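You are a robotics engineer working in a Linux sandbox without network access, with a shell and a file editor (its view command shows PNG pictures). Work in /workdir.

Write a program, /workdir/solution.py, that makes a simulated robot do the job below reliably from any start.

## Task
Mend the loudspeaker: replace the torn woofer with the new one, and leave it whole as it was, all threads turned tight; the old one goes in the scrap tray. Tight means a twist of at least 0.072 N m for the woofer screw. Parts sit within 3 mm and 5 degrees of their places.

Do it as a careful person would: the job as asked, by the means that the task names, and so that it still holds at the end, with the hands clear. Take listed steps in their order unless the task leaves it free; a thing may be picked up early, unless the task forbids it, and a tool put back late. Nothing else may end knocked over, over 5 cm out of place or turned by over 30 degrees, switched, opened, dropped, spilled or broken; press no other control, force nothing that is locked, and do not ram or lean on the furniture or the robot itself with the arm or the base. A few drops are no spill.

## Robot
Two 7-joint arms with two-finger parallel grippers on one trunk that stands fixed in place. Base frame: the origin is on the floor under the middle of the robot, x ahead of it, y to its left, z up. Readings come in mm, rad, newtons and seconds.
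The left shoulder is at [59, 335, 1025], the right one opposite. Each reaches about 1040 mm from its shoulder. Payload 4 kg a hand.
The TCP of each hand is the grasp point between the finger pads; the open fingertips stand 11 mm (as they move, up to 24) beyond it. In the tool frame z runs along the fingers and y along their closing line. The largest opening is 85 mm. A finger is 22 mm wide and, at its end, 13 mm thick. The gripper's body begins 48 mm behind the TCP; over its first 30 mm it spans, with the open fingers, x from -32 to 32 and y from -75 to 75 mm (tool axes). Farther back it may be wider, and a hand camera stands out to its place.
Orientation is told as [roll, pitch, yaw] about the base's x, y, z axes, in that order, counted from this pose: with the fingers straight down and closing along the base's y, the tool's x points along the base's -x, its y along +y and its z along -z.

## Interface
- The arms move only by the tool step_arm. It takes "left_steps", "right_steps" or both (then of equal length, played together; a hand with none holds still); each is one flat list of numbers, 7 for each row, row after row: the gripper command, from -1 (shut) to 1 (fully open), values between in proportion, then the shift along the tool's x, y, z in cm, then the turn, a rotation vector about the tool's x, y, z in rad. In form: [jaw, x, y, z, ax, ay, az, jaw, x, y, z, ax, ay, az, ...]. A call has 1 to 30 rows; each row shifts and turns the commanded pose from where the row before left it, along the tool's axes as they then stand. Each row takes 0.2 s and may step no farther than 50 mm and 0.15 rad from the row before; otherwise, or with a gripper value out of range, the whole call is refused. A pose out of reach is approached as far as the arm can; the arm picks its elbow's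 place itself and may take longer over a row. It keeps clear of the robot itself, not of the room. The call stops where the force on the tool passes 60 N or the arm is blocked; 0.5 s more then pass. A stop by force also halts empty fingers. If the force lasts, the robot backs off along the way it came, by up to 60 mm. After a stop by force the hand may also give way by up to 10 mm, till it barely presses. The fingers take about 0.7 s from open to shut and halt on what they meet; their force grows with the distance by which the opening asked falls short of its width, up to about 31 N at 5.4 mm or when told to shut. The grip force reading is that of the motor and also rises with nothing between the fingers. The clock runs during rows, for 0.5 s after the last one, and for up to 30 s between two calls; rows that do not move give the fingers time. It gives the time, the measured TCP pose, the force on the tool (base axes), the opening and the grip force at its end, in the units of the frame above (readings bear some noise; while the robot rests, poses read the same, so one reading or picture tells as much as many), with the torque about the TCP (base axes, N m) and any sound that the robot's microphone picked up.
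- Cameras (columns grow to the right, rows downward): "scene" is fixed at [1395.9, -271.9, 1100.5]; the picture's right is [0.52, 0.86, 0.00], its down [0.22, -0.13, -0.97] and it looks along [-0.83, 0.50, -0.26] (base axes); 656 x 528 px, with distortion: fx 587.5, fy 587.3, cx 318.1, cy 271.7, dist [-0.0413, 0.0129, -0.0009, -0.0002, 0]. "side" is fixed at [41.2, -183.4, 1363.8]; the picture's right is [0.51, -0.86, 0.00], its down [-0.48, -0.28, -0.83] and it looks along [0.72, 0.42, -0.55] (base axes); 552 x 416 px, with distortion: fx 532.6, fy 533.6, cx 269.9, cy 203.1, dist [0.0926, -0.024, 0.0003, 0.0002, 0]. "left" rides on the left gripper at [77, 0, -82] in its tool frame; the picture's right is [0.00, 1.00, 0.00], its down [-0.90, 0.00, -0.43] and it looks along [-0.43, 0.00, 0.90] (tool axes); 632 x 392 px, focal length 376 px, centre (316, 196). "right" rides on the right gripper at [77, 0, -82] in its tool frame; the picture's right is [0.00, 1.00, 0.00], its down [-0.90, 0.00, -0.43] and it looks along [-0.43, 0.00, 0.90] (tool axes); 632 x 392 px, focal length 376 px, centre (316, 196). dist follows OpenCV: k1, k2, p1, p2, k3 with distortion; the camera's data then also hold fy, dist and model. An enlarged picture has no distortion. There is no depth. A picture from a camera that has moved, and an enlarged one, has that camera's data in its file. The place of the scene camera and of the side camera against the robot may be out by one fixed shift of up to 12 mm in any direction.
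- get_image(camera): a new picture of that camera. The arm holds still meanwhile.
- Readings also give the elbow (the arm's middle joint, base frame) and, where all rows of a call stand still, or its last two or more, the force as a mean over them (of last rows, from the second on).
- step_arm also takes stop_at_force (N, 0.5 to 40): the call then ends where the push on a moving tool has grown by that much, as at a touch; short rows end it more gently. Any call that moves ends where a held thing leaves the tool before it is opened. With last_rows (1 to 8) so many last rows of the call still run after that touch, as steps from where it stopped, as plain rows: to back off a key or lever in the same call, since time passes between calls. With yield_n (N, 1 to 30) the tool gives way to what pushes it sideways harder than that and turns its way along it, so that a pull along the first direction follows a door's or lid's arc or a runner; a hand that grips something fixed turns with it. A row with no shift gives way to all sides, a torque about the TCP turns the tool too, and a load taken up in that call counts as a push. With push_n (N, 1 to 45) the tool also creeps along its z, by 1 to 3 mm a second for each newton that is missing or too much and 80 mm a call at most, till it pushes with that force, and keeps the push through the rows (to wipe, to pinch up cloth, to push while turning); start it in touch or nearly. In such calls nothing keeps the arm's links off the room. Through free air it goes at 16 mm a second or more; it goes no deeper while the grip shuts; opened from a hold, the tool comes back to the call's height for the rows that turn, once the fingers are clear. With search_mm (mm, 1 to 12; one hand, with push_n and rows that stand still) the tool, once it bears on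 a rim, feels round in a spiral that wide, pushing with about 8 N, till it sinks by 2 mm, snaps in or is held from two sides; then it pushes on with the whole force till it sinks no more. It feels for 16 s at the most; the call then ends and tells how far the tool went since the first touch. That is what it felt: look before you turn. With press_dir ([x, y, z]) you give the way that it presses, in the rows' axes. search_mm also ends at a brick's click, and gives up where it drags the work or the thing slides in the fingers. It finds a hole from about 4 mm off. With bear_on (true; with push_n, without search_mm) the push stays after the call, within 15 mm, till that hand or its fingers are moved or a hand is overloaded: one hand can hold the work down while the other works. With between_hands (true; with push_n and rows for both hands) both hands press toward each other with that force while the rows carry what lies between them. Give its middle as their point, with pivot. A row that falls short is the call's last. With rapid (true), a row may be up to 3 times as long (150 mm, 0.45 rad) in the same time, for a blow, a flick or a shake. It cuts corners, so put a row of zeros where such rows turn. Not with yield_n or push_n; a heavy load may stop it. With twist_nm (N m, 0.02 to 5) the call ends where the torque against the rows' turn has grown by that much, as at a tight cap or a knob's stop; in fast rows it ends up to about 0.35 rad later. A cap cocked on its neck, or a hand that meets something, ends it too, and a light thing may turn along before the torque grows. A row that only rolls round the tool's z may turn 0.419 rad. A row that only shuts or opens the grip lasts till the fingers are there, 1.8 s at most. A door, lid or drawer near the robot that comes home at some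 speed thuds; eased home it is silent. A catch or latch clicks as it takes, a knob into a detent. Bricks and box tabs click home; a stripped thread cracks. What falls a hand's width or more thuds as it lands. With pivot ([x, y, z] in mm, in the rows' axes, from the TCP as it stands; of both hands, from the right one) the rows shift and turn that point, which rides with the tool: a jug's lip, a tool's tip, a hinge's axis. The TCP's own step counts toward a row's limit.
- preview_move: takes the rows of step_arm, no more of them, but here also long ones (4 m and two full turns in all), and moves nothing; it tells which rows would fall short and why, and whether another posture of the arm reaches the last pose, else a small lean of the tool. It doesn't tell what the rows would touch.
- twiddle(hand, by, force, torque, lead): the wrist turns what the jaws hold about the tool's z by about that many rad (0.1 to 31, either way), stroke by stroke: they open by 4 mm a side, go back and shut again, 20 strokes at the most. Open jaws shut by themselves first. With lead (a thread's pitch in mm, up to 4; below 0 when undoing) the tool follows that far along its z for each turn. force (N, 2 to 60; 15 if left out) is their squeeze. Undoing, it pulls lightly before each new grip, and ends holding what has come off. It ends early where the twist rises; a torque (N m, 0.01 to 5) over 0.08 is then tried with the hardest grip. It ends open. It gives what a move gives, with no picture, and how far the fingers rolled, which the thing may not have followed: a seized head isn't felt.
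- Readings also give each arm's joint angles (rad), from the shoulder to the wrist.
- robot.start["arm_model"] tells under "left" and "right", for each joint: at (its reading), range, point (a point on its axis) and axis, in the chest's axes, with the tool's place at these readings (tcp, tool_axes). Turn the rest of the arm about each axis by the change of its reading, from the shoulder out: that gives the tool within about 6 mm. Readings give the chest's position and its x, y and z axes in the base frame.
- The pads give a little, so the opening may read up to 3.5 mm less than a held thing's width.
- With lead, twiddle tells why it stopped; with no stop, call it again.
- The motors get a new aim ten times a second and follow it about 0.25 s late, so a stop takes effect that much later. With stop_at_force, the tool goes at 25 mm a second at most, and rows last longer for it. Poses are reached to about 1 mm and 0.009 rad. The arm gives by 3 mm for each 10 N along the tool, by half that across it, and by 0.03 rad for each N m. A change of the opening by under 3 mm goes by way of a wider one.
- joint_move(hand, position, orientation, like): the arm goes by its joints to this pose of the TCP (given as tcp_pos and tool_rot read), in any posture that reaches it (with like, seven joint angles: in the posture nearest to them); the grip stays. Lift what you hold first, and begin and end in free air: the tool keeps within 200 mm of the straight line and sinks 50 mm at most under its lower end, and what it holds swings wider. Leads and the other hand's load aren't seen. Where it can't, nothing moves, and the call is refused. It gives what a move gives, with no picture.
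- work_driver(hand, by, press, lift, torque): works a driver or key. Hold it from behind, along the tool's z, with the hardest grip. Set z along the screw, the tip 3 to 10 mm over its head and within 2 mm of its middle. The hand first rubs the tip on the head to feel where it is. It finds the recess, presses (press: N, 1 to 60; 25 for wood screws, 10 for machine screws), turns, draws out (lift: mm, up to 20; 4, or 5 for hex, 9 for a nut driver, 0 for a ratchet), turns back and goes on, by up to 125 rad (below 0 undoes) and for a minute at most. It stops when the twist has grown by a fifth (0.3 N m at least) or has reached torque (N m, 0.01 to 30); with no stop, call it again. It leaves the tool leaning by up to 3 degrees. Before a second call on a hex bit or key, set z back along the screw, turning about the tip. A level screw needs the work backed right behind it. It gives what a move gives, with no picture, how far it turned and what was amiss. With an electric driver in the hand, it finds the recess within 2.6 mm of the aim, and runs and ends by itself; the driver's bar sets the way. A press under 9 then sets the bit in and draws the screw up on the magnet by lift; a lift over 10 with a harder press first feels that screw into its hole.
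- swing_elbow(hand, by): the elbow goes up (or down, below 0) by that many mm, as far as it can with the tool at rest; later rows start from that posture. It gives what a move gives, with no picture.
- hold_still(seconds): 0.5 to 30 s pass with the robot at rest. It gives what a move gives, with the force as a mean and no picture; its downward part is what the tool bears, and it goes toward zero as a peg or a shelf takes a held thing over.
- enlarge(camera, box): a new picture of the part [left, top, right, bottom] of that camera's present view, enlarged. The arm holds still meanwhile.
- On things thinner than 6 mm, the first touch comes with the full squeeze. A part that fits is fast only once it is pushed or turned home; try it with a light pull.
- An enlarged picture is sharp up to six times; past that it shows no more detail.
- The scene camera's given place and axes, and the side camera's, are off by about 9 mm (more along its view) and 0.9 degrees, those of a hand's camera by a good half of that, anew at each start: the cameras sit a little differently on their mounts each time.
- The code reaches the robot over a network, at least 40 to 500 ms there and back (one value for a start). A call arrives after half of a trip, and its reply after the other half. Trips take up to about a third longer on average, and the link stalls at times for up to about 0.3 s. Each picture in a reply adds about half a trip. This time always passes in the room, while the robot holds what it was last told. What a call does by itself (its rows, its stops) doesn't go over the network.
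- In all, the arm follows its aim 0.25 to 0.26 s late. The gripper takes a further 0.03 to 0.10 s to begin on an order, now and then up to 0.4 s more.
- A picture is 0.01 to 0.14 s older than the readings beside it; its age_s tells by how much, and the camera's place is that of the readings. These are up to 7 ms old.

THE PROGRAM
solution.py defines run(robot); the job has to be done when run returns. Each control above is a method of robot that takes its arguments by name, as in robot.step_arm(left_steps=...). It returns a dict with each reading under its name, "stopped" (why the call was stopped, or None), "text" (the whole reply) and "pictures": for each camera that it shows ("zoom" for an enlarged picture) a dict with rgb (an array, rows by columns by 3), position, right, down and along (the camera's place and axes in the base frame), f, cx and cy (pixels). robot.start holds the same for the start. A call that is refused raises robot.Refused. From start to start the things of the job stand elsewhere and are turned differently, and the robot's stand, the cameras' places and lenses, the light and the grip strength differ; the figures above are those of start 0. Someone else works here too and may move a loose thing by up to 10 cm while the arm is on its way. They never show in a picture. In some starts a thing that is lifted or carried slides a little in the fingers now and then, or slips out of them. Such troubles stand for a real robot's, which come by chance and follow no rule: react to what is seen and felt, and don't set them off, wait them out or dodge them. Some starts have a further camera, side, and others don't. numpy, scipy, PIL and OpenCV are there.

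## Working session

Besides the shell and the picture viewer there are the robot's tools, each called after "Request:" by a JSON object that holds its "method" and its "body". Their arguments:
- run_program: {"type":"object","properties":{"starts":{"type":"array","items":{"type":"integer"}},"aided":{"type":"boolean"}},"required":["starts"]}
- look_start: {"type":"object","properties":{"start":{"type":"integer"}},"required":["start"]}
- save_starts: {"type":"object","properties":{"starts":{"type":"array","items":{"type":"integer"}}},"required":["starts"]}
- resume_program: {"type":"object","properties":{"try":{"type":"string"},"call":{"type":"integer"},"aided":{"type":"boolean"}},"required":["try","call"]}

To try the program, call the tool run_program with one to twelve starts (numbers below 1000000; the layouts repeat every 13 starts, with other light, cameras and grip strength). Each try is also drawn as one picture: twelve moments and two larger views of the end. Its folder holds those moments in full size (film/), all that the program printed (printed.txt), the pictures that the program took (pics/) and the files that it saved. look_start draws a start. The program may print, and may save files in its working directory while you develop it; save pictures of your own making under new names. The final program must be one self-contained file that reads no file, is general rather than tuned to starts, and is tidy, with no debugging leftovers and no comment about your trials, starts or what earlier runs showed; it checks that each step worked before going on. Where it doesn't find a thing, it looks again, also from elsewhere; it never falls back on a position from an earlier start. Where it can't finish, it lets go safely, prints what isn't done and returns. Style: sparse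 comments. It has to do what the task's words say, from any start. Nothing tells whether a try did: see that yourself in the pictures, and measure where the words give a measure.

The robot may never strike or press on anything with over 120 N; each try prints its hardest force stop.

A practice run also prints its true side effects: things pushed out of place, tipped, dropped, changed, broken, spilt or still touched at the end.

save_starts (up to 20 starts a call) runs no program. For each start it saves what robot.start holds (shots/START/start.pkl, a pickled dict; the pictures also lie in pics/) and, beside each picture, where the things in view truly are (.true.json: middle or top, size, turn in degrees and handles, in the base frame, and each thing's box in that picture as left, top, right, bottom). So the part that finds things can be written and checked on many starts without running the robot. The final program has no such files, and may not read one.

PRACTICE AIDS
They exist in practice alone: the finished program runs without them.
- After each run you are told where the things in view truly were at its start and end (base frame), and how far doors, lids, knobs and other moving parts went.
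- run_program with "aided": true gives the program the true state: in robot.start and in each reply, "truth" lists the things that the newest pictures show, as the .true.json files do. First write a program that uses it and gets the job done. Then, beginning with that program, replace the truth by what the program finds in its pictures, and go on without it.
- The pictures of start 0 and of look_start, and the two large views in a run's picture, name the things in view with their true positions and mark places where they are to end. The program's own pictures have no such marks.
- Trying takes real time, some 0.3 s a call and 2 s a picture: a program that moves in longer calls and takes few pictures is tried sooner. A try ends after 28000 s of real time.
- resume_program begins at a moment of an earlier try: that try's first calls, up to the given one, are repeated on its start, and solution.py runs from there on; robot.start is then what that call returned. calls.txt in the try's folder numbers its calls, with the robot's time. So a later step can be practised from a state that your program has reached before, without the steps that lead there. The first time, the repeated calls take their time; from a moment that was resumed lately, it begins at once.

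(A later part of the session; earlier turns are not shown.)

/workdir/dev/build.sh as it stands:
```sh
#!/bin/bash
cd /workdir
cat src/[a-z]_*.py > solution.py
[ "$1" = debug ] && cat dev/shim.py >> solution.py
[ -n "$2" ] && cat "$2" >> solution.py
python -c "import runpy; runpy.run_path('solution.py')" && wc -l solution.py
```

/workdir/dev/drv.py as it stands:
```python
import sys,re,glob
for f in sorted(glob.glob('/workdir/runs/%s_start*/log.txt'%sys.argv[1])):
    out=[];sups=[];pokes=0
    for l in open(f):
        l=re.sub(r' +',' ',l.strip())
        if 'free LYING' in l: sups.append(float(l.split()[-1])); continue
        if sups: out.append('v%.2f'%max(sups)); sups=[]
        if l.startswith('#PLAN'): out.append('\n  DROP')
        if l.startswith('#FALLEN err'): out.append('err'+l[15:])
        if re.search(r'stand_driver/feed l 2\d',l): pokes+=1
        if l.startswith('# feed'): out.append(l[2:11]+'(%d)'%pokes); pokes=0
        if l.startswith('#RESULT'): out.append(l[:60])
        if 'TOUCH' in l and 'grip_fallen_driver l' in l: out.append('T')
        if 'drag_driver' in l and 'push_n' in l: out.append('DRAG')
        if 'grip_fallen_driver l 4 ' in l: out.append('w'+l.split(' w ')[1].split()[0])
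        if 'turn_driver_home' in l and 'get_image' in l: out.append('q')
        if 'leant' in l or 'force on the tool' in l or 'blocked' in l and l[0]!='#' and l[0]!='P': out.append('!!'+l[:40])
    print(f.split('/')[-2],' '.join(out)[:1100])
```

Request:
{"method": "run_program", "body": {"starts": [301,302,303,304,306,309,310,311,312,313], "aided": true}}

```text
start 301: the program ran to its end; ended at 528 s after 221 calls; force stops 0; side effects: none; picture: runs/071_start301/film.png
truly, at the start (base frame, mm): spare loudspeaker middle [627.0, 62.0, 806.0], turned 3.0 degrees; new woofer middle [450.0, 13.0, 773.0], turned 150.0 degrees; woofer screw middle [593.0, -19.0, 867.0], turned 3.0 degrees; woofer screw middle [589.0, 59.0, 867.0], turned 3.0 degrees; woofer screw middle [671.0, -15.0, 867.0], turned 3.0 degrees; woofer screw middle [666.0, 63.0, 867.0], turned 3.0 degrees; torn woofer middle [630.0, 22.0, 853.0], turned 3.0 degrees; scrap tray top [835.0, 25.0, 744.0], turned 0.0 degrees; electric cross screwdriver middle [353.0, 166.0, 899.0], turned 34.0 degrees; cross screwdriver middle [423.0, 211.0, 841.0], turned 34.0 degrees; way bar (green end pushed in: it drives in; red: o middle [350.0, 169.0, 848.0], slid to -5.0 (shut -5.0, open 5.0); electric cross screwdriver shaft middle [353.0, 165.0, 795.0], turned to -0.0 degrees (shut 0.0, open 360.0); tool block middle [388.0, 188.0, 775.0], turned 34.0 degrees
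truly, at the end (base frame, mm): spare loudspeaker middle [628.0, 62.0, 806.0], turned 3.0 degrees; new woofer middle [445.0, 16.0, 773.0], turned 145.0 degrees; woofer screw middle [593.0, -19.0, 867.0], turned 3.0 degrees; woofer screw middle [589.0, 59.0, 867.0], turned 3.0 degrees; woofer screw middle [671.0, -15.0, 867.0], turned 3.0 degrees; woofer screw middle [667.0, 63.0, 867.0], turned 3.0 degrees; torn woofer middle [630.0, 22.0, 853.0], turned 3.0 degrees; scrap tray top [835.0, 25.0, 744.0], turned 0.0 degrees; electric cross screwdriver shaft middle [536.0, 78.0, 826.0], turned to 119.5 degrees (shut 0.0, open 360.0); way bar (green end pushed in: it drives in; red: o middle [532.0, 27.0, 811.0], slid to 5.0 (shut -5.0, open 5.0); electric cross screwdriver middle [523.0, -18.0, 789.0], turned -172.0 degrees; cross screwdriver middle [419.0, 215.0, 841.0], turned 34.0 degrees; tool block middle [386.0, 191.0, 775.0], turned 34.0 degrees
truly, parts that move: way bar (green end pushed in: it drives in; red: o slides from -5 (shut) to 5 (open) mm: -5 at the start, -5 to 5 on the way, 5 at the end; electric cross screwdriver shaft turns from 0 (shut) to 360 (open) degrees: -0 at the start, -0.1 to 119.5 on the way, 119.5 at the end
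stopped: the fallen driver could not be put back. Not done:  drv test, put back driver, take out screws, scrap old woofer, fit new woofer, put in screws, tighten screws, put back driver

start 302: the program ran to its end; ended at 183 s after 67 calls; force stops 0; side effects: speaker tools power on the floor; picture: runs/071_start302/film.png
truly, at the start (base frame, mm): spare loudspeaker middle [682.0, 142.0, 806.0], turned 0.0 degrees; new woofer middle [503.0, 65.0, 773.0], turned -152.0 degrees; woofer screw middle [643.0, 63.0, 867.0], turned 0.0 degrees; woofer screw middle [643.0, 141.0, 867.0], turned 0.0 degrees; woofer screw middle [721.0, 63.0, 867.0], turned 0.0 degrees; woofer screw middle [721.0, 141.0, 867.0], turned 0.0 degrees; torn woofer middle [682.0, 102.0, 853.0], turned 0.0 degrees; scrap tray top [885.0, 75.0, 744.0], turned 0.0 degrees; electric cross screwdriver middle [439.0, 231.0, 899.0], turned 22.0 degrees; cross screwdriver middle [517.0, 261.0, 841.0], turned 22.0 degrees; way bar (green end pushed in: it drives in; red: o middle [437.0, 236.0, 848.0], slid to -5.0 (shut -5.0, open 5.0); electric cross screwdriver shaft middle [439.0, 231.0, 795.0], turned to -0.0 degrees (shut 0.0, open 360.0); tool block middle [479.0, 246.0, 775.0], turned 22.0 degrees
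truly, at the end (base frame, mm): spare loudspeaker middle [682.0, 142.0, 806.0], turned 0.0 degrees; new woofer middle [504.0, 64.0, 773.0], turned -159.0 degrees; woofer screw middle [643.0, 63.0, 867.0], turned 0.0 degrees; woofer screw middle [643.0, 141.0, 867.0], turned 0.0 degrees; woofer screw middle [721.0, 63.0, 867.0], turned 0.0 degrees; woofer screw middle [721.0, 141.0, 867.0], turned 0.0 degrees; torn woofer middle [682.0, 102.0, 853.0], turned 0.0 degrees; scrap tray top [885.0, 75.0, 744.0], turned 0.0 degrees
truly, parts that move: way bar (green end pushed in: it drives in; red: o slides from -5 (shut) to 5 (open) mm: -5 at the start, -5 to -5 on the way, -5 at the end; electric cross screwdriver shaft turns from 0 (shut) to 360 (open) degrees: -0 at the start, -0.3 to -0 on the way, -0.3 at the end
stopped: the electric driver is nowhere to be seen. Not done:  drv test, put back driver, take out screws, scrap old woofer, fit new woofer, put in screws, tighten screws, put back driver

start 303: the program ran to its end; ended at 257 s after 109 calls; force stops 0; side effects: none; picture: runs/071_start303/film.png
truly, at the start (base frame, mm): spare loudspeaker middle [633.0, 41.0, 806.0], turned -10.0 degrees; new woofer middle [409.0, -37.0, 773.0], turned -136.0 degrees; woofer screw middle [581.0, -30.0, 867.0], turned -10.0 degrees; woofer screw middle [594.0, 47.0, 867.0], turned -10.0 degrees; woofer screw middle [658.0, -43.0, 867.0], turned -10.0 degrees; woofer screw middle [671.0, 34.0, 867.0], turned -10.0 degrees; torn woofer middle [626.0, 2.0, 853.0], turned -10.0 degrees; scrap tray top [835.0, -25.0, 744.0], turned 0.0 degrees; electric cross screwdriver middle [380.0, 166.0, 899.0], turned -2.0 degrees; cross screwdriver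 middle [463.0, 161.0, 841.0], turned -2.0 degrees; way bar (green end pushed in: it drives in; red: o middle [380.0, 170.0, 848.0], slid to -5.0 (shut -5.0, open 5.0); electric cross screwdriver shaft middle [380.0, 165.0, 795.0], turned to -0.0 degrees (shut 0.0, open 360.0); tool block middle [422.0, 163.0, 775.0], turned -2.0 degrees
truly, at the end (base frame, mm): spare loudspeaker middle [633.0, 41.0, 806.0], turned -10.0 degrees; new woofer middle [409.0, -37.0, 773.0], turned -136.0 degrees; woofer screw middle [581.0, -30.0, 867.0], turned -10.0 degrees; woofer screw middle [594.0, 47.0, 867.0], turned -10.0 degrees; woofer screw middle [658.0, -43.0, 867.0], turned -10.0 degrees; woofer screw middle [671.0, 34.0, 867.0], turned -10.0 degrees; torn woofer middle [626.0, 2.0, 853.0], turned -10.0 degrees; scrap tray top [835.0, -25.0, 744.0], turned 0.0 degrees; electric cross screwdriver middle [376.0, 167.0, 899.0], turned 149.0 degrees; way bar (green end pushed in: it drives in; red: o middle [375.0, 163.0, 848.0], slid to -5.0 (shut -5.0, open 5.0); cross screwdriver middle [462.0, 166.0, 841.0], turned 5.0 degrees; electric cross screwdriver shaft middle [379.0, 167.0, 795.0], turned to 261.7 degrees (shut 0.0, open 360.0); tool block middle [422.0, 166.0, 775.0], turned -2.0 degrees
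truly, parts that move: way bar (green end pushed in: it drives in; red: o slides from -5 (shut) to 5 (open) mm: -5 at the start, -5 to -5 on the way, -5 at the end; electric cross screwdriver shaft turns from 0 (shut) to 360 (open) degrees: -0 at the start, -0.2 to 262.3 on the way, 261.7 at the end
stopped: the driver does not stand in its block as it did. Not done:  drv test, put back driver, take out screws, scrap old woofer, fit new woofer, put in screws, tighten screws, put back driver

start 304: the program ran to its end; ended at 697 s after 236 calls; force stops 0; side effects: none; picture: runs/071_start304/film.png
truly, at the start (base frame, mm): spare loudspeaker middle [567.0, -24.0, 806.0], turned -2.0 degrees; new woofer middle [325.0, -67.0, 773.0], turned -56.0 degrees; woofer screw middle [526.0, -102.0, 867.0], turned -2.0 degrees; woofer screw middle [528.0, -24.0, 867.0], turned -2.0 degrees; woofer screw middle [604.0, -105.0, 867.0], turned -2.0 degrees; woofer screw middle [606.0, -27.0, 867.0], turned -2.0 degrees; torn woofer middle [566.0, -64.0, 853.0], turned -2.0 degrees; scrap tray top [785.0, -75.0, 744.0], turned 0.0 degrees; electric cross screwdriver middle [302.0, 128.0, 899.0], turned -22.0 degrees; cross screwdriver middle [379.0, 96.0, 841.0], turned -22.0 degrees; way bar (green end pushed in: it drives in; red: o middle [304.0, 133.0, 848.0], slid to -5.0 (shut -5.0, open 5.0); electric cross screwdriver shaft middle [302.0, 128.0, 795.0], turned to -0.0 degrees (shut 0.0, open 360.0); tool block middle [341.0, 112.0, 775.0], turned -22.0 degrees; leaflet middle [692.0, 236.0, 873.0], turned -7.0 degrees
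truly, at the end (base frame, mm): spare loudspeaker middle [586.0, -23.0, 806.0], turned -8.0 degrees; new woofer middle [334.0, -69.0, 773.0], turned -33.0 degrees; woofer screw middle [536.0, -96.0, 867.0], turned -8.0 degrees; woofer screw middle [547.0, -18.0, 867.0], turned -8.0 degrees; woofer screw middle [613.0, -107.0, 867.0], turned -8.0 degrees; woofer screw middle [624.0, -30.0, 867.0], turned -8.0 degrees; torn woofer middle [580.0, -63.0, 853.0], turned -8.0 degrees; scrap tray top [785.0, -75.0, 744.0], turned 0.0 degrees; leaflet middle [693.0, 240.0, 873.0], turned -8.0 degrees; cross screwdriver middle [398.0, 103.0, 841.0], turned -34.0 degrees; electric cross screwdriver middle [462.0, 59.0, 761.0], turned 158.0 degrees; screw stand middle [776.0, 64.0, 746.0], turned 0.0 degrees; way bar (green end pushed in: it drives in; red: o middle [443.0, 12.0, 766.0], slid to -5.0 (shut -5.0, open 5.0); scrap tray middle [785.0, -75.0, 755.0], turned 0.0 degrees; electric cross screwdriver shaft middle [423.0, -37.0, 761.0], turned to 132.5 degrees (shut 0.0, open 360.0); tool block middle [360.0, 117.0, 775.0], turned -22.0 degrees
truly, parts that move: way bar (green end pushed in: it drives in; red: o slides from -5 (shut) to 5 (open) mm: -5 at the start, -5 to -5 on the way, -5 at the end; electric cross screwdriver shaft turns from 0 (shut) to 360 (open) degrees: -0 at the start, -0.1 to 132.8 on the way, 132.5 at the end
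stopped: the fallen driver could not be put back. Not done:  drv test, put back driver, take out screws, scrap old woofer, fit new woofer, put in screws, tighten screws, put back driver

start 306: the program ran to its end; ended at 171 s after 70 calls; force stops 1, the hardest at 82 N; side effects: none; picture: runs/071_start306/film.png
truly, at the start (base frame, mm): spare loudspeaker middle [628.0, 111.0, 806.0], turned -5.0 degrees; new woofer middle [397.0, 51.0, 773.0], turned -85.0 degrees; woofer screw middle [583.0, 35.0, 867.0], turned -5.0 degrees; woofer screw middle [589.0, 113.0, 867.0], turned -5.0 degrees; woofer screw middle [660.0, 29.0, 867.0], turned -5.0 degrees; woofer screw middle [667.0, 107.0, 867.0], turned -5.0 degrees; torn woofer middle [625.0, 71.0, 853.0], turned -5.0 degrees; scrap tray top [835.0, 75.0, 744.0], turned 0.0 degrees; electric cross screwdriver middle [362.0, 248.0, 899.0], turned -14.0 degrees; cross screwdriver middle [443.0, 227.0, 841.0], turned -14.0 degrees; way bar (green end pushed in: it drives in; red: o middle [363.0, 252.0, 848.0], slid to -5.0 (shut -5.0, open 5.0); electric cross screwdriver shaft middle [362.0, 247.0, 795.0], turned to -0.0 degrees (shut 0.0, open 360.0); tool block middle [403.0, 237.0, 775.0], turned -14.0 degrees; leaflet middle [762.0, 408.0, 873.0], turned -7.0 degrees
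truly, at the end (base frame, mm): spare loudspeaker middle [628.0, 111.0, 806.0], turned -5.0 degrees; new woofer middle [397.0, 51.0, 773.0], turned -85.0 degrees; woofer screw middle [583.0, 35.0, 867.0], turned -5.0 degrees; woofer screw middle [589.0, 113.0, 867.0], turned -5.0 degrees; woofer screw middle [660.0, 29.0, 867.0], turned -5.0 degrees; woofer screw middle [667.0, 107.0, 867.0], turned -5.0 degrees; torn woofer middle [625.0, 71.0, 853.0], turned -5.0 degrees; scrap tray top [835.0, 75.0, 744.0], turned 0.0 degrees; cross screwdriver middle [446.0, 226.0, 841.0], turned -22.0 degrees; electric cross screwdriver shaft middle [410.0, 236.0, 886.0], turned to -0.3 degrees (shut 0.0, open 360.0); way bar (green end pushed in: it drives in; red: o middle [411.0, 274.0, 848.0], slid to -5.0 (shut -5.0, open 5.0); tool block middle [403.0, 236.0, 775.0], turned -14.0 degrees; scrap tray middle [835.0, 75.0, 755.0], turned 0.0 degrees; electric cross screwdriver middle [409.0, 302.0, 805.0], turned 172.0 degrees; screw stand middle [837.0, 228.0, 746.0], turned -7.0 degrees; leaflet middle [762.0, 408.0, 873.0], turned -7.0 degrees
truly, parts that move: way bar (green end pushed in: it drives in; red: o slides from -5 (shut) to 5 (open) mm: -5 at the start, -5 to -5 on the way, -5 at the end; electric cross screwdriver shaft turns from 0 (shut) to 360 (open) degrees: -0 at the start, -0.3 to -0 on the way, -0.3 at the end
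stopped: the left arm did not get there: stopped in row 12 (left hand): the force on the tool passed its limit at 82 N (the readings are from after the stop); the commanded pose is now the measured one. Not done:  drv test, put back driver, take out screws, scrap old woofer, fit new woofer, put in screws, tighten screws, put back driver

start 309: the program ran to its end; ended at 446 s after 155 calls; force stops 0; side effects: none; picture: runs/071_start309/film.png
truly, at the start (base frame, mm): spare loudspeaker middle [634.0, 25.0, 806.0], turned 10.0 degrees; new woofer middle [376.0, -28.0, 773.0], turned -70.0 degrees; woofer screw middle [610.0, -60.0, 867.0], turned 10.0 degrees; woofer screw middle [596.0, 17.0, 867.0], turned 10.0 degrees; woofer screw middle [687.0, -46.0, 867.0], turned 10.0 degrees; woofer screw middle [673.0, 31.0, 867.0], turned 10.0 degrees; torn woofer middle [641.0, -15.0, 853.0], turned 10.0 degrees; scrap tray top [835.0, -25.0, 744.0], turned 0.0 degrees; electric cross screwdriver middle [379.0, 178.0, 899.0], turned -16.0 degrees; cross screwdriver middle [459.0, 154.0, 841.0], turned -16.0 degrees; way bar (green end pushed in: it drives in; red: o middle [380.0, 183.0, 848.0], slid to -5.0 (shut -5.0, open 5.0); electric cross screwdriver shaft middle [379.0, 178.0, 795.0], turned to -0.0 degrees (shut 0.0, open 360.0); tool block middle [419.0, 166.0, 775.0], turned -16.0 degrees; leaflet middle [760.0, 357.0, 873.0], turned -4.0 degrees; screw stand middle [811.0, 141.0, 746.0], turned 19.0 degrees
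truly, at the end (base frame, mm): spare loudspeaker middle [635.0, 25.0, 806.0], turned 10.0 degrees; new woofer middle [384.0, -27.0, 773.0], turned 5.0 degrees; woofer screw middle [610.0, -60.0, 867.0], turned 10.0 degrees; woofer screw middle [597.0, 17.0, 867.0], turned 10.0 degrees; woofer screw middle [687.0, -46.0, 867.0], turned 10.0 degrees; woofer screw middle [673.0, 31.0, 867.0], turned 10.0 degrees; torn woofer middle [642.0, -15.0, 853.0], turned 10.0 degrees; scrap tray top [835.0, -25.0, 744.0], turned 0.0 degrees; cross screwdriver middle [459.0, 155.0, 841.0], turned -14.0 degrees; tool block middle [420.0, 167.0, 775.0], turned -16.0 degrees; electric cross screwdriver middle [393.0, 83.0, 761.0], turned -92.0 degrees; way bar (green end pushed in: it drives in; red: o middle [444.0, 81.0, 766.0], slid to -5.0 (shut -5.0, open 5.0); electric cross screwdriver shaft middle [497.0, 79.0, 761.0], turned to 0.0 degrees (shut 0.0, open 360.0)
truly, parts that move: way bar (green end pushed in: it drives in; red: o slides from -5 (shut) to 5 (open) mm: -5 at the start, -5 to -5 on the way, -5 at the end; electric cross screwdriver shaft turns from 0 (shut) to 360 (open) degrees: -0 at the start, -0 to -0 on the way, 0 at the end
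stopped: the fallen driver could not be put back. Not done:  drv test, put back driver, take out screws, scrap old woofer, fit new woofer, put in screws, tighten screws, put back driver

start 310: the program ran to its end; ended at 317 s after 118 calls; force stops 0; side effects: none; picture: runs/071_start310/film.png
truly, at the start (base frame, mm): spare loudspeaker middle [646.0, 46.0, 806.0], turned 6.0 degrees; new woofer middle [379.0, -31.0, 773.0], turned 40.0 degrees; woofer screw middle [615.0, -36.0, 867.0], turned 6.0 degrees; woofer screw middle [607.0, 41.0, 867.0], turned 6.0 degrees; woofer screw middle [693.0, -28.0, 867.0], turned 6.0 degrees; woofer screw middle [685.0, 49.0, 867.0], turned 6.0 degrees; torn woofer middle [650.0, 6.0, 853.0], turned 6.0 degrees; scrap tray top [835.0, 25.0, 744.0], turned 0.0 degrees; electric cross screwdriver middle [350.0, 110.0, 899.0], turned 25.0 degrees; cross screwdriver middle [426.0, 144.0, 841.0], turned 25.0 degrees; way bar (green end pushed in: it drives in; red: o middle [348.0, 114.0, 848.0], slid to -5.0 (shut -5.0, open 5.0); electric cross screwdriver shaft middle [351.0, 109.0, 795.0], turned to -0.0 degrees (shut 0.0, open 360.0); tool block middle [389.0, 127.0, 775.0], turned 25.0 degrees; leaflet middle [728.0, 390.0, 873.0], turned -17.0 degrees
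truly, at the end (base frame, mm): spare loudspeaker middle [646.0, 46.0, 806.0], turned 6.0 degrees; new woofer middle [376.0, -31.0, 773.0], turned 46.0 degrees; woofer screw middle [615.0, -36.0, 867.0], turned 6.0 degrees; woofer screw middle [607.0, 41.0, 867.0], turned 6.0 degrees; woofer screw middle [693.0, -28.0, 867.0], turned 6.0 degrees; woofer screw middle [685.0, 49.0, 867.0], turned 6.0 degrees; torn woofer middle [650.0, 6.0, 853.0], turned 6.0 degrees; scrap tray top [835.0, 25.0, 744.0], turned 0.0 degrees; cross screwdriver middle [427.0, 144.0, 841.0], turned 25.0 degrees; tool block middle [389.0, 128.0, 775.0], turned 25.0 degrees
truly, parts that move: way bar (green end pushed in: it drives in; red: o slides from -5 (shut) to 5 (open) mm: -5 at the start, -5 to -5 on the way, -5 at the end; electric cross screwdriver shaft turns from 0 (shut) to 360 (open) degrees: -0 at the start, -0 to -0 on the way, -0 at the end
stopped: the electric driver is nowhere to be seen. Not done:  drv test, put back driver, take out screws, scrap old woofer, fit new woofer, put in screws, tighten screws, put back driver

start 311: the program ran to its end; ended at 576 s after 229 calls; force stops 0; side effects: none; picture: runs/071_start311/film.png
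truly, at the start (base frame, mm): spare loudspeaker middle [646.0, 226.0, 806.0], turned -5.0 degrees; new woofer middle [409.0, 104.0, 773.0], turned -173.0 degrees; woofer screw middle [600.0, 150.0, 867.0], turned -5.0 degrees; woofer screw middle [607.0, 228.0, 867.0], turned -5.0 degrees; woofer screw middle [677.0, 143.0, 867.0], turned -5.0 degrees; woofer screw middle [684.0, 221.0, 867.0], turned -5.0 degrees; torn woofer middle [642.0, 186.0, 853.0], turned -5.0 degrees; scrap tray top [835.0, 125.0, 744.0], turned 0.0 degrees; electric cross screwdriver middle [353.0, 263.0, 899.0], turned 15.0 degrees; cross screwdriver middle [434.0, 284.0, 841.0], turned 15.0 degrees; way bar (green end pushed in: it drives in; red: o middle [352.0, 268.0, 848.0], slid to -5.0 (shut -5.0, open 5.0); electric cross screwdriver shaft middle [353.0, 262.0, 795.0], turned to -0.0 degrees (shut 0.0, open 360.0); tool block middle [394.0, 273.0, 775.0], turned 15.0 degrees; leaflet middle [770.0, 472.0, 873.0], turned -3.0 degrees
truly, at the end (base frame, mm): spare loudspeaker middle [662.0, 224.0, 806.0], turned -6.0 degrees; new woofer middle [409.0, 104.0, 773.0], turned -173.0 degrees; woofer screw middle [615.0, 149.0, 867.0], turned -6.0 degrees; woofer screw middle [623.0, 227.0, 867.0], turned -6.0 degrees; woofer screw middle [692.0, 141.0, 867.0], turned -6.0 degrees; woofer screw middle [701.0, 218.0, 867.0], turned -6.0 degrees; torn woofer middle [658.0, 184.0, 853.0], turned -7.0 degrees; scrap tray top [835.0, 125.0, 744.0], turned 0.0 degrees
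truly, parts that move: way bar (green end pushed in: it drives in; red: o slides from -5 (shut) to 5 (open) mm: -5 at the start, -5 to -5 on the way, -5 at the end; electric cross screwdriver shaft turns from 0 (shut) to 360 (open) degrees: -0 at the start, -0.4 to 266.2 on the way, 266.2 at the end
stopped: the electric driver is nowhere to be seen. Not done:  drv test, put back driver, take out screws, scrap old woofer, fit new woofer, put in screws, tighten screws, put back driver

start 312: the program ran to its end; ended at 481 s after 181 calls; force stops 0; side effects: none; picture: runs/071_start312/film.png
truly, at the start (base frame, mm): spare loudspeaker middle [666.0, 184.0, 806.0], turned 2.0 degrees; new woofer middle [462.0, 99.0, 773.0], turned -99.0 degrees; woofer screw middle [630.0, 104.0, 867.0], turned 2.0 degrees; woofer screw middle [627.0, 182.0, 867.0], turned 2.0 degrees; woofer screw middle [705.0, 184.0, 867.0], turned 2.0 degrees; torn woofer middle [667.0, 144.0, 853.0], turned 2.0 degrees; scrap tray top [885.0, 125.0, 744.0], turned 0.0 degrees; electric cross screwdriver middle [426.0, 289.0, 899.0], turned -8.0 degrees; cross screwdriver middle [509.0, 276.0, 841.0], turned -8.0 degrees; way bar (green end pushed in: it drives in; red: o middle [427.0, 293.0, 848.0], slid to -5.0 (shut -5.0, open 5.0); electric cross screwdriver shaft middle [426.0, 288.0, 795.0], turned to -0.0 degrees (shut 0.0, open 360.0); tool block middle [468.0, 282.0, 775.0], turned -8.0 degrees
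truly, at the end (base frame, mm): spare loudspeaker middle [666.0, 184.0, 806.0], turned 2.0 degrees; new woofer middle [461.0, 99.0, 773.0], turned -104.0 degrees; woofer screw middle [630.0, 104.0, 867.0], turned 2.0 degrees; woofer screw middle [627.0, 182.0, 867.0], turned 2.0 degrees; torn woofer middle [668.0, 144.0, 853.0], turned 2.0 degrees; scrap tray top [885.0, 125.0, 744.0], turned 0.0 degrees; cross screwdriver middle [483.0, 283.0, 841.0], turned -37.0 degrees; electric cross screwdriver middle [552.0, 259.0, 761.0], turned 81.0 degrees; way bar (green end pushed in: it drives in; red: o middle [541.0, 210.0, 761.0], slid to -5.0 (shut -5.0, open 5.0); tool block middle [439.0, 288.0, 775.0], turned -7.0 degrees; electric cross screwdriver shaft middle [539.0, 156.0, 761.0], turned to 42.4 degrees (shut 0.0, open 360.0); leaflet middle [777.0, 476.0, 873.0], turned 5.0 degrees; screw stand middle [831.0, 318.0, 746.0], turned 5.0 degrees; scrap tray middle [885.0, 125.0, 755.0], turned 0.0 degrees
truly, parts that move: way bar (green end pushed in: it drives in; red: o slides from -5 (shut) to 5 (open) mm: -5 at the start, -5 to -5 on the way, -5 at the end; electric cross screwdriver shaft turns from 0 (shut) to 360 (open) degrees: -0 at the start, -0.3 to 43.1 on the way, 42.4 at the end
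stopped: the left arm did not get there: out of reach. Not done:  drv test, put back driver, take out screws, scrap old woofer, fit new woofer, put in screws, tighten screws, put back driver

start 313: the program ran to its end; ended at 154 s after 65 calls; force stops 0; side effects: none; picture: runs/071_start313/film.png
truly, at the start (base frame, mm): spare loudspeaker middle [634.0, 93.0, 806.0], turned 2.0 degrees; new woofer middle [437.0, -4.0, 773.0], turned 90.0 degrees; woofer screw middle [597.0, 13.0, 867.0], turned 2.0 degrees; woofer screw middle [595.0, 91.0, 867.0], turned 2.0 degrees; woofer screw middle [675.0, 15.0, 867.0], turned 2.0 degrees; woofer screw middle [673.0, 93.0, 867.0], turned 2.0 degrees; torn woofer middle [635.0, 53.0, 853.0], turned 2.0 degrees; scrap tray top [835.0, 25.0, 744.0], turned 0.0 degrees; electric cross screwdriver middle [362.0, 232.0, 899.0], turned 5.0 degrees; cross screwdriver middle [445.0, 238.0, 841.0], turned 5.0 degrees; way bar (green end pushed in: it drives in; red: o middle [361.0, 237.0, 848.0], slid to -5.0 (shut -5.0, open 5.0); electric cross screwdriver shaft middle [362.0, 231.0, 795.0], turned to -0.0 degrees (shut 0.0, open 360.0); tool block middle [404.0, 235.0, 775.0], turned 5.0 degrees; leaflet middle [816.0, 370.0, 873.0], turned -6.0 degrees
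truly, at the end (base frame, mm): spare loudspeaker middle [634.0, 93.0, 806.0], turned 2.0 degrees; new woofer middle [439.0, -6.0, 773.0], turned 90.0 degrees; woofer screw middle [597.0, 13.0, 867.0], turned 2.0 degrees; woofer screw middle [595.0, 91.0, 867.0], turned 2.0 degrees; woofer screw middle [675.0, 15.0, 867.0], turned 2.0 degrees; woofer screw middle [673.0, 93.0, 867.0], turned 2.0 degrees; torn woofer middle [635.0, 53.0, 853.0], turned 2.0 degrees; scrap tray top [835.0, 25.0, 744.0], turned 0.0 degrees; cross screwdriver middle [445.0, 239.0, 841.0], turned 5.0 degrees; tool block middle [404.0, 235.0, 775.0], turned 5.0 degrees; electric cross screwdriver shaft middle [401.0, 170.0, 761.0], turned to 0.3 degrees (shut 0.0, open 360.0); way bar (green end pushed in: it drives in; red: o middle [350.0, 154.0, 761.0], slid to -5.0 (shut -5.0, open 5.0); electric cross screwdriver middle [299.0, 148.0, 761.0], turned -113.0 degrees
truly, parts that move: way bar (green end pushed in: it drives in; red: o slides from -5 (shut) to 5 (open) mm: -5 at the start, -5 to -5 on the way, -5 at the end; electric cross screwdriver shaft turns from 0 (shut) to 360 (open) degrees: -0 at the start, -0 to 0.3 on the way, 0.3 at the end
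stopped: the left arm did not get there: stopped in row 3 (left hand): the arm was blocked (upper arm on something outside); the commanded pose is now the measured one. Not done:  drv test, put back driver, take out screws, scrap old woofer, fit new woofer, put in screws, tighten screws, put back driver
```

```bash
cd /workdir && cp dev/solution_v66_clean.py solution.py && python dev/drv.py 071 | cut -c1-420
```

```text
071_start301 
  DROP v0.85 v0.67 v0.47 err [-37.61 0.8 5.13] T w0.0 w0.0 v0.81 v0.67 v0.45 err [ 5.17 -2.43 -1.24] w44.9 feed True(4) q #RESULT ok 
  DROP v0.40 v0.31 v0.32 v0.40 v0.32 v0.49 v0.40 v0.32 v0.46 v0.39 v0.33 v0.36 v0.41 v0.22 v0.73 #RESULT failed the fallen driver could not be put back ((217
071_start302 
  DROP #RESULT failed the electric driver is nowhere to be seen ((4
071_start303 
  DROP v0.96 v0.86 v0.80 err [-0.2 0.42 0.4 ] w43.4 feed True(1) q q q q #RESULT failed the driver does not stand in its block as it 
071_start304 
  DROP v0.83 v0.62 v0.44 err [ 3.89 -2.73 -0.7 ] w44.9 feed True(5) q #RESULT ok 
  DROP v0.78 v0.53 v0.55 err [-4.66 -1.82 0.47] T DRAG w0.1 w0.1 v0.76 v0.51 v0.52 err [-5.68 -1.52 -0.28] T DRAG w0.0 w0.0 v0.84 v0.53 v0.50 err [-0.03 -0.6 -0.59] T DRAG w0.4 w0.4 v0.63 v0.53 v0.53 err [ 0.06 1.56 -10.02] T DRAG w0.0 w0.0 v0.11 v0.12 v0.34 #RESULT failed the fallen driver could not be put back ((232
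071_start306 
  DROP v0.48 v0.60 !!66 165 recover_driver/stand_driver/grip_ #RESULT failed the left arm did not get there: stopped in ro !!#RESULT failed the left arm did not get  !!PRINT stopped: the left arm did not get 
071_start309 
  DROP v1.00 v0.75 v0.63 err [-6.7 0.19 1.15] T DRAG w0.0 w0.0 v1.00 v0.73 v0.66 err [-6.74 0.83 1.19] T DRAG w0.0 w0.0 v0.99 v0.72 v0.59 err [-5.94 0.82 0.08] T DRAG w0.0 w0.0 v1.00 v0.74 v0.64 err [-7.08 0.14 0.47] T DRAG w0.0 w0.0 v1.00 v0.73 v0.66 err [-6.65 0.58 0.31] T DRAG w0.0 w0.0 #RESULT failed the fallen driver could not be put back ((151
071_start310 
  DROP v0.06 v0.11 v0.22 v0.06 v0.11 v0.20 #RESULT failed the electric driver is nowhere to be seen ((4
071_start311 
  DROP v0.85 v0.59 v0.43 err [3.13 1.72 0.33] T DRAG w0.0 w0.0 v0.85 v0.59 v0.51 err [-6.23 2.44 1.13] T w47.0 feed True(7) q q #RESULT ok 
  DROP v0.85 v0.62 v0.68 err [ 7.67 2.31 -0.11] T DRAG w0.0 w0.0 v0.85 v0.62 v0.69 err [ 8.38 1.96 -0.01] T DRAG w0.0 w0.0 #RESULT failed the electric driver is nowhere to be seen ((2
071_start312 
  DROP v0.93 v0.80 v0.75 err [-1.09 0.52 0.52] w42.2 v0.94 v0.80 v0.75 err [-1.69 1.19 -0.15] w42.0 feed True(1) q q #RESULT ok 
  DROP v0.83 v0.61 v0.63 err [ 1.72 1.44 -0.76] T DRAG w0.0 w0.0 v0.84 v0.66 v0.73 err [-6.59 -1.57 0.76] T DRAG w0.0 w0.0 #RESULT failed the left arm did not get there: out of reach 
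071_start313 
  DROP v0.87 v0.78 !!59 144 recover_driver/stand_driver/grip_ v0.75 err [2.72 0.11 0.07] !!61 148 recover_driver/stand_driver/grip_ #RESULT failed the left arm did not get there: stopped in ro
```

```bash
cd /workdir && rm -rf src_v71 && cp -r src src_v71 && cp src_v66/*.py src/ && dev/build.sh && cmp solution.py dev/solution_v66_clean.py && echo same
```

```text
1294 solution.py
same
```

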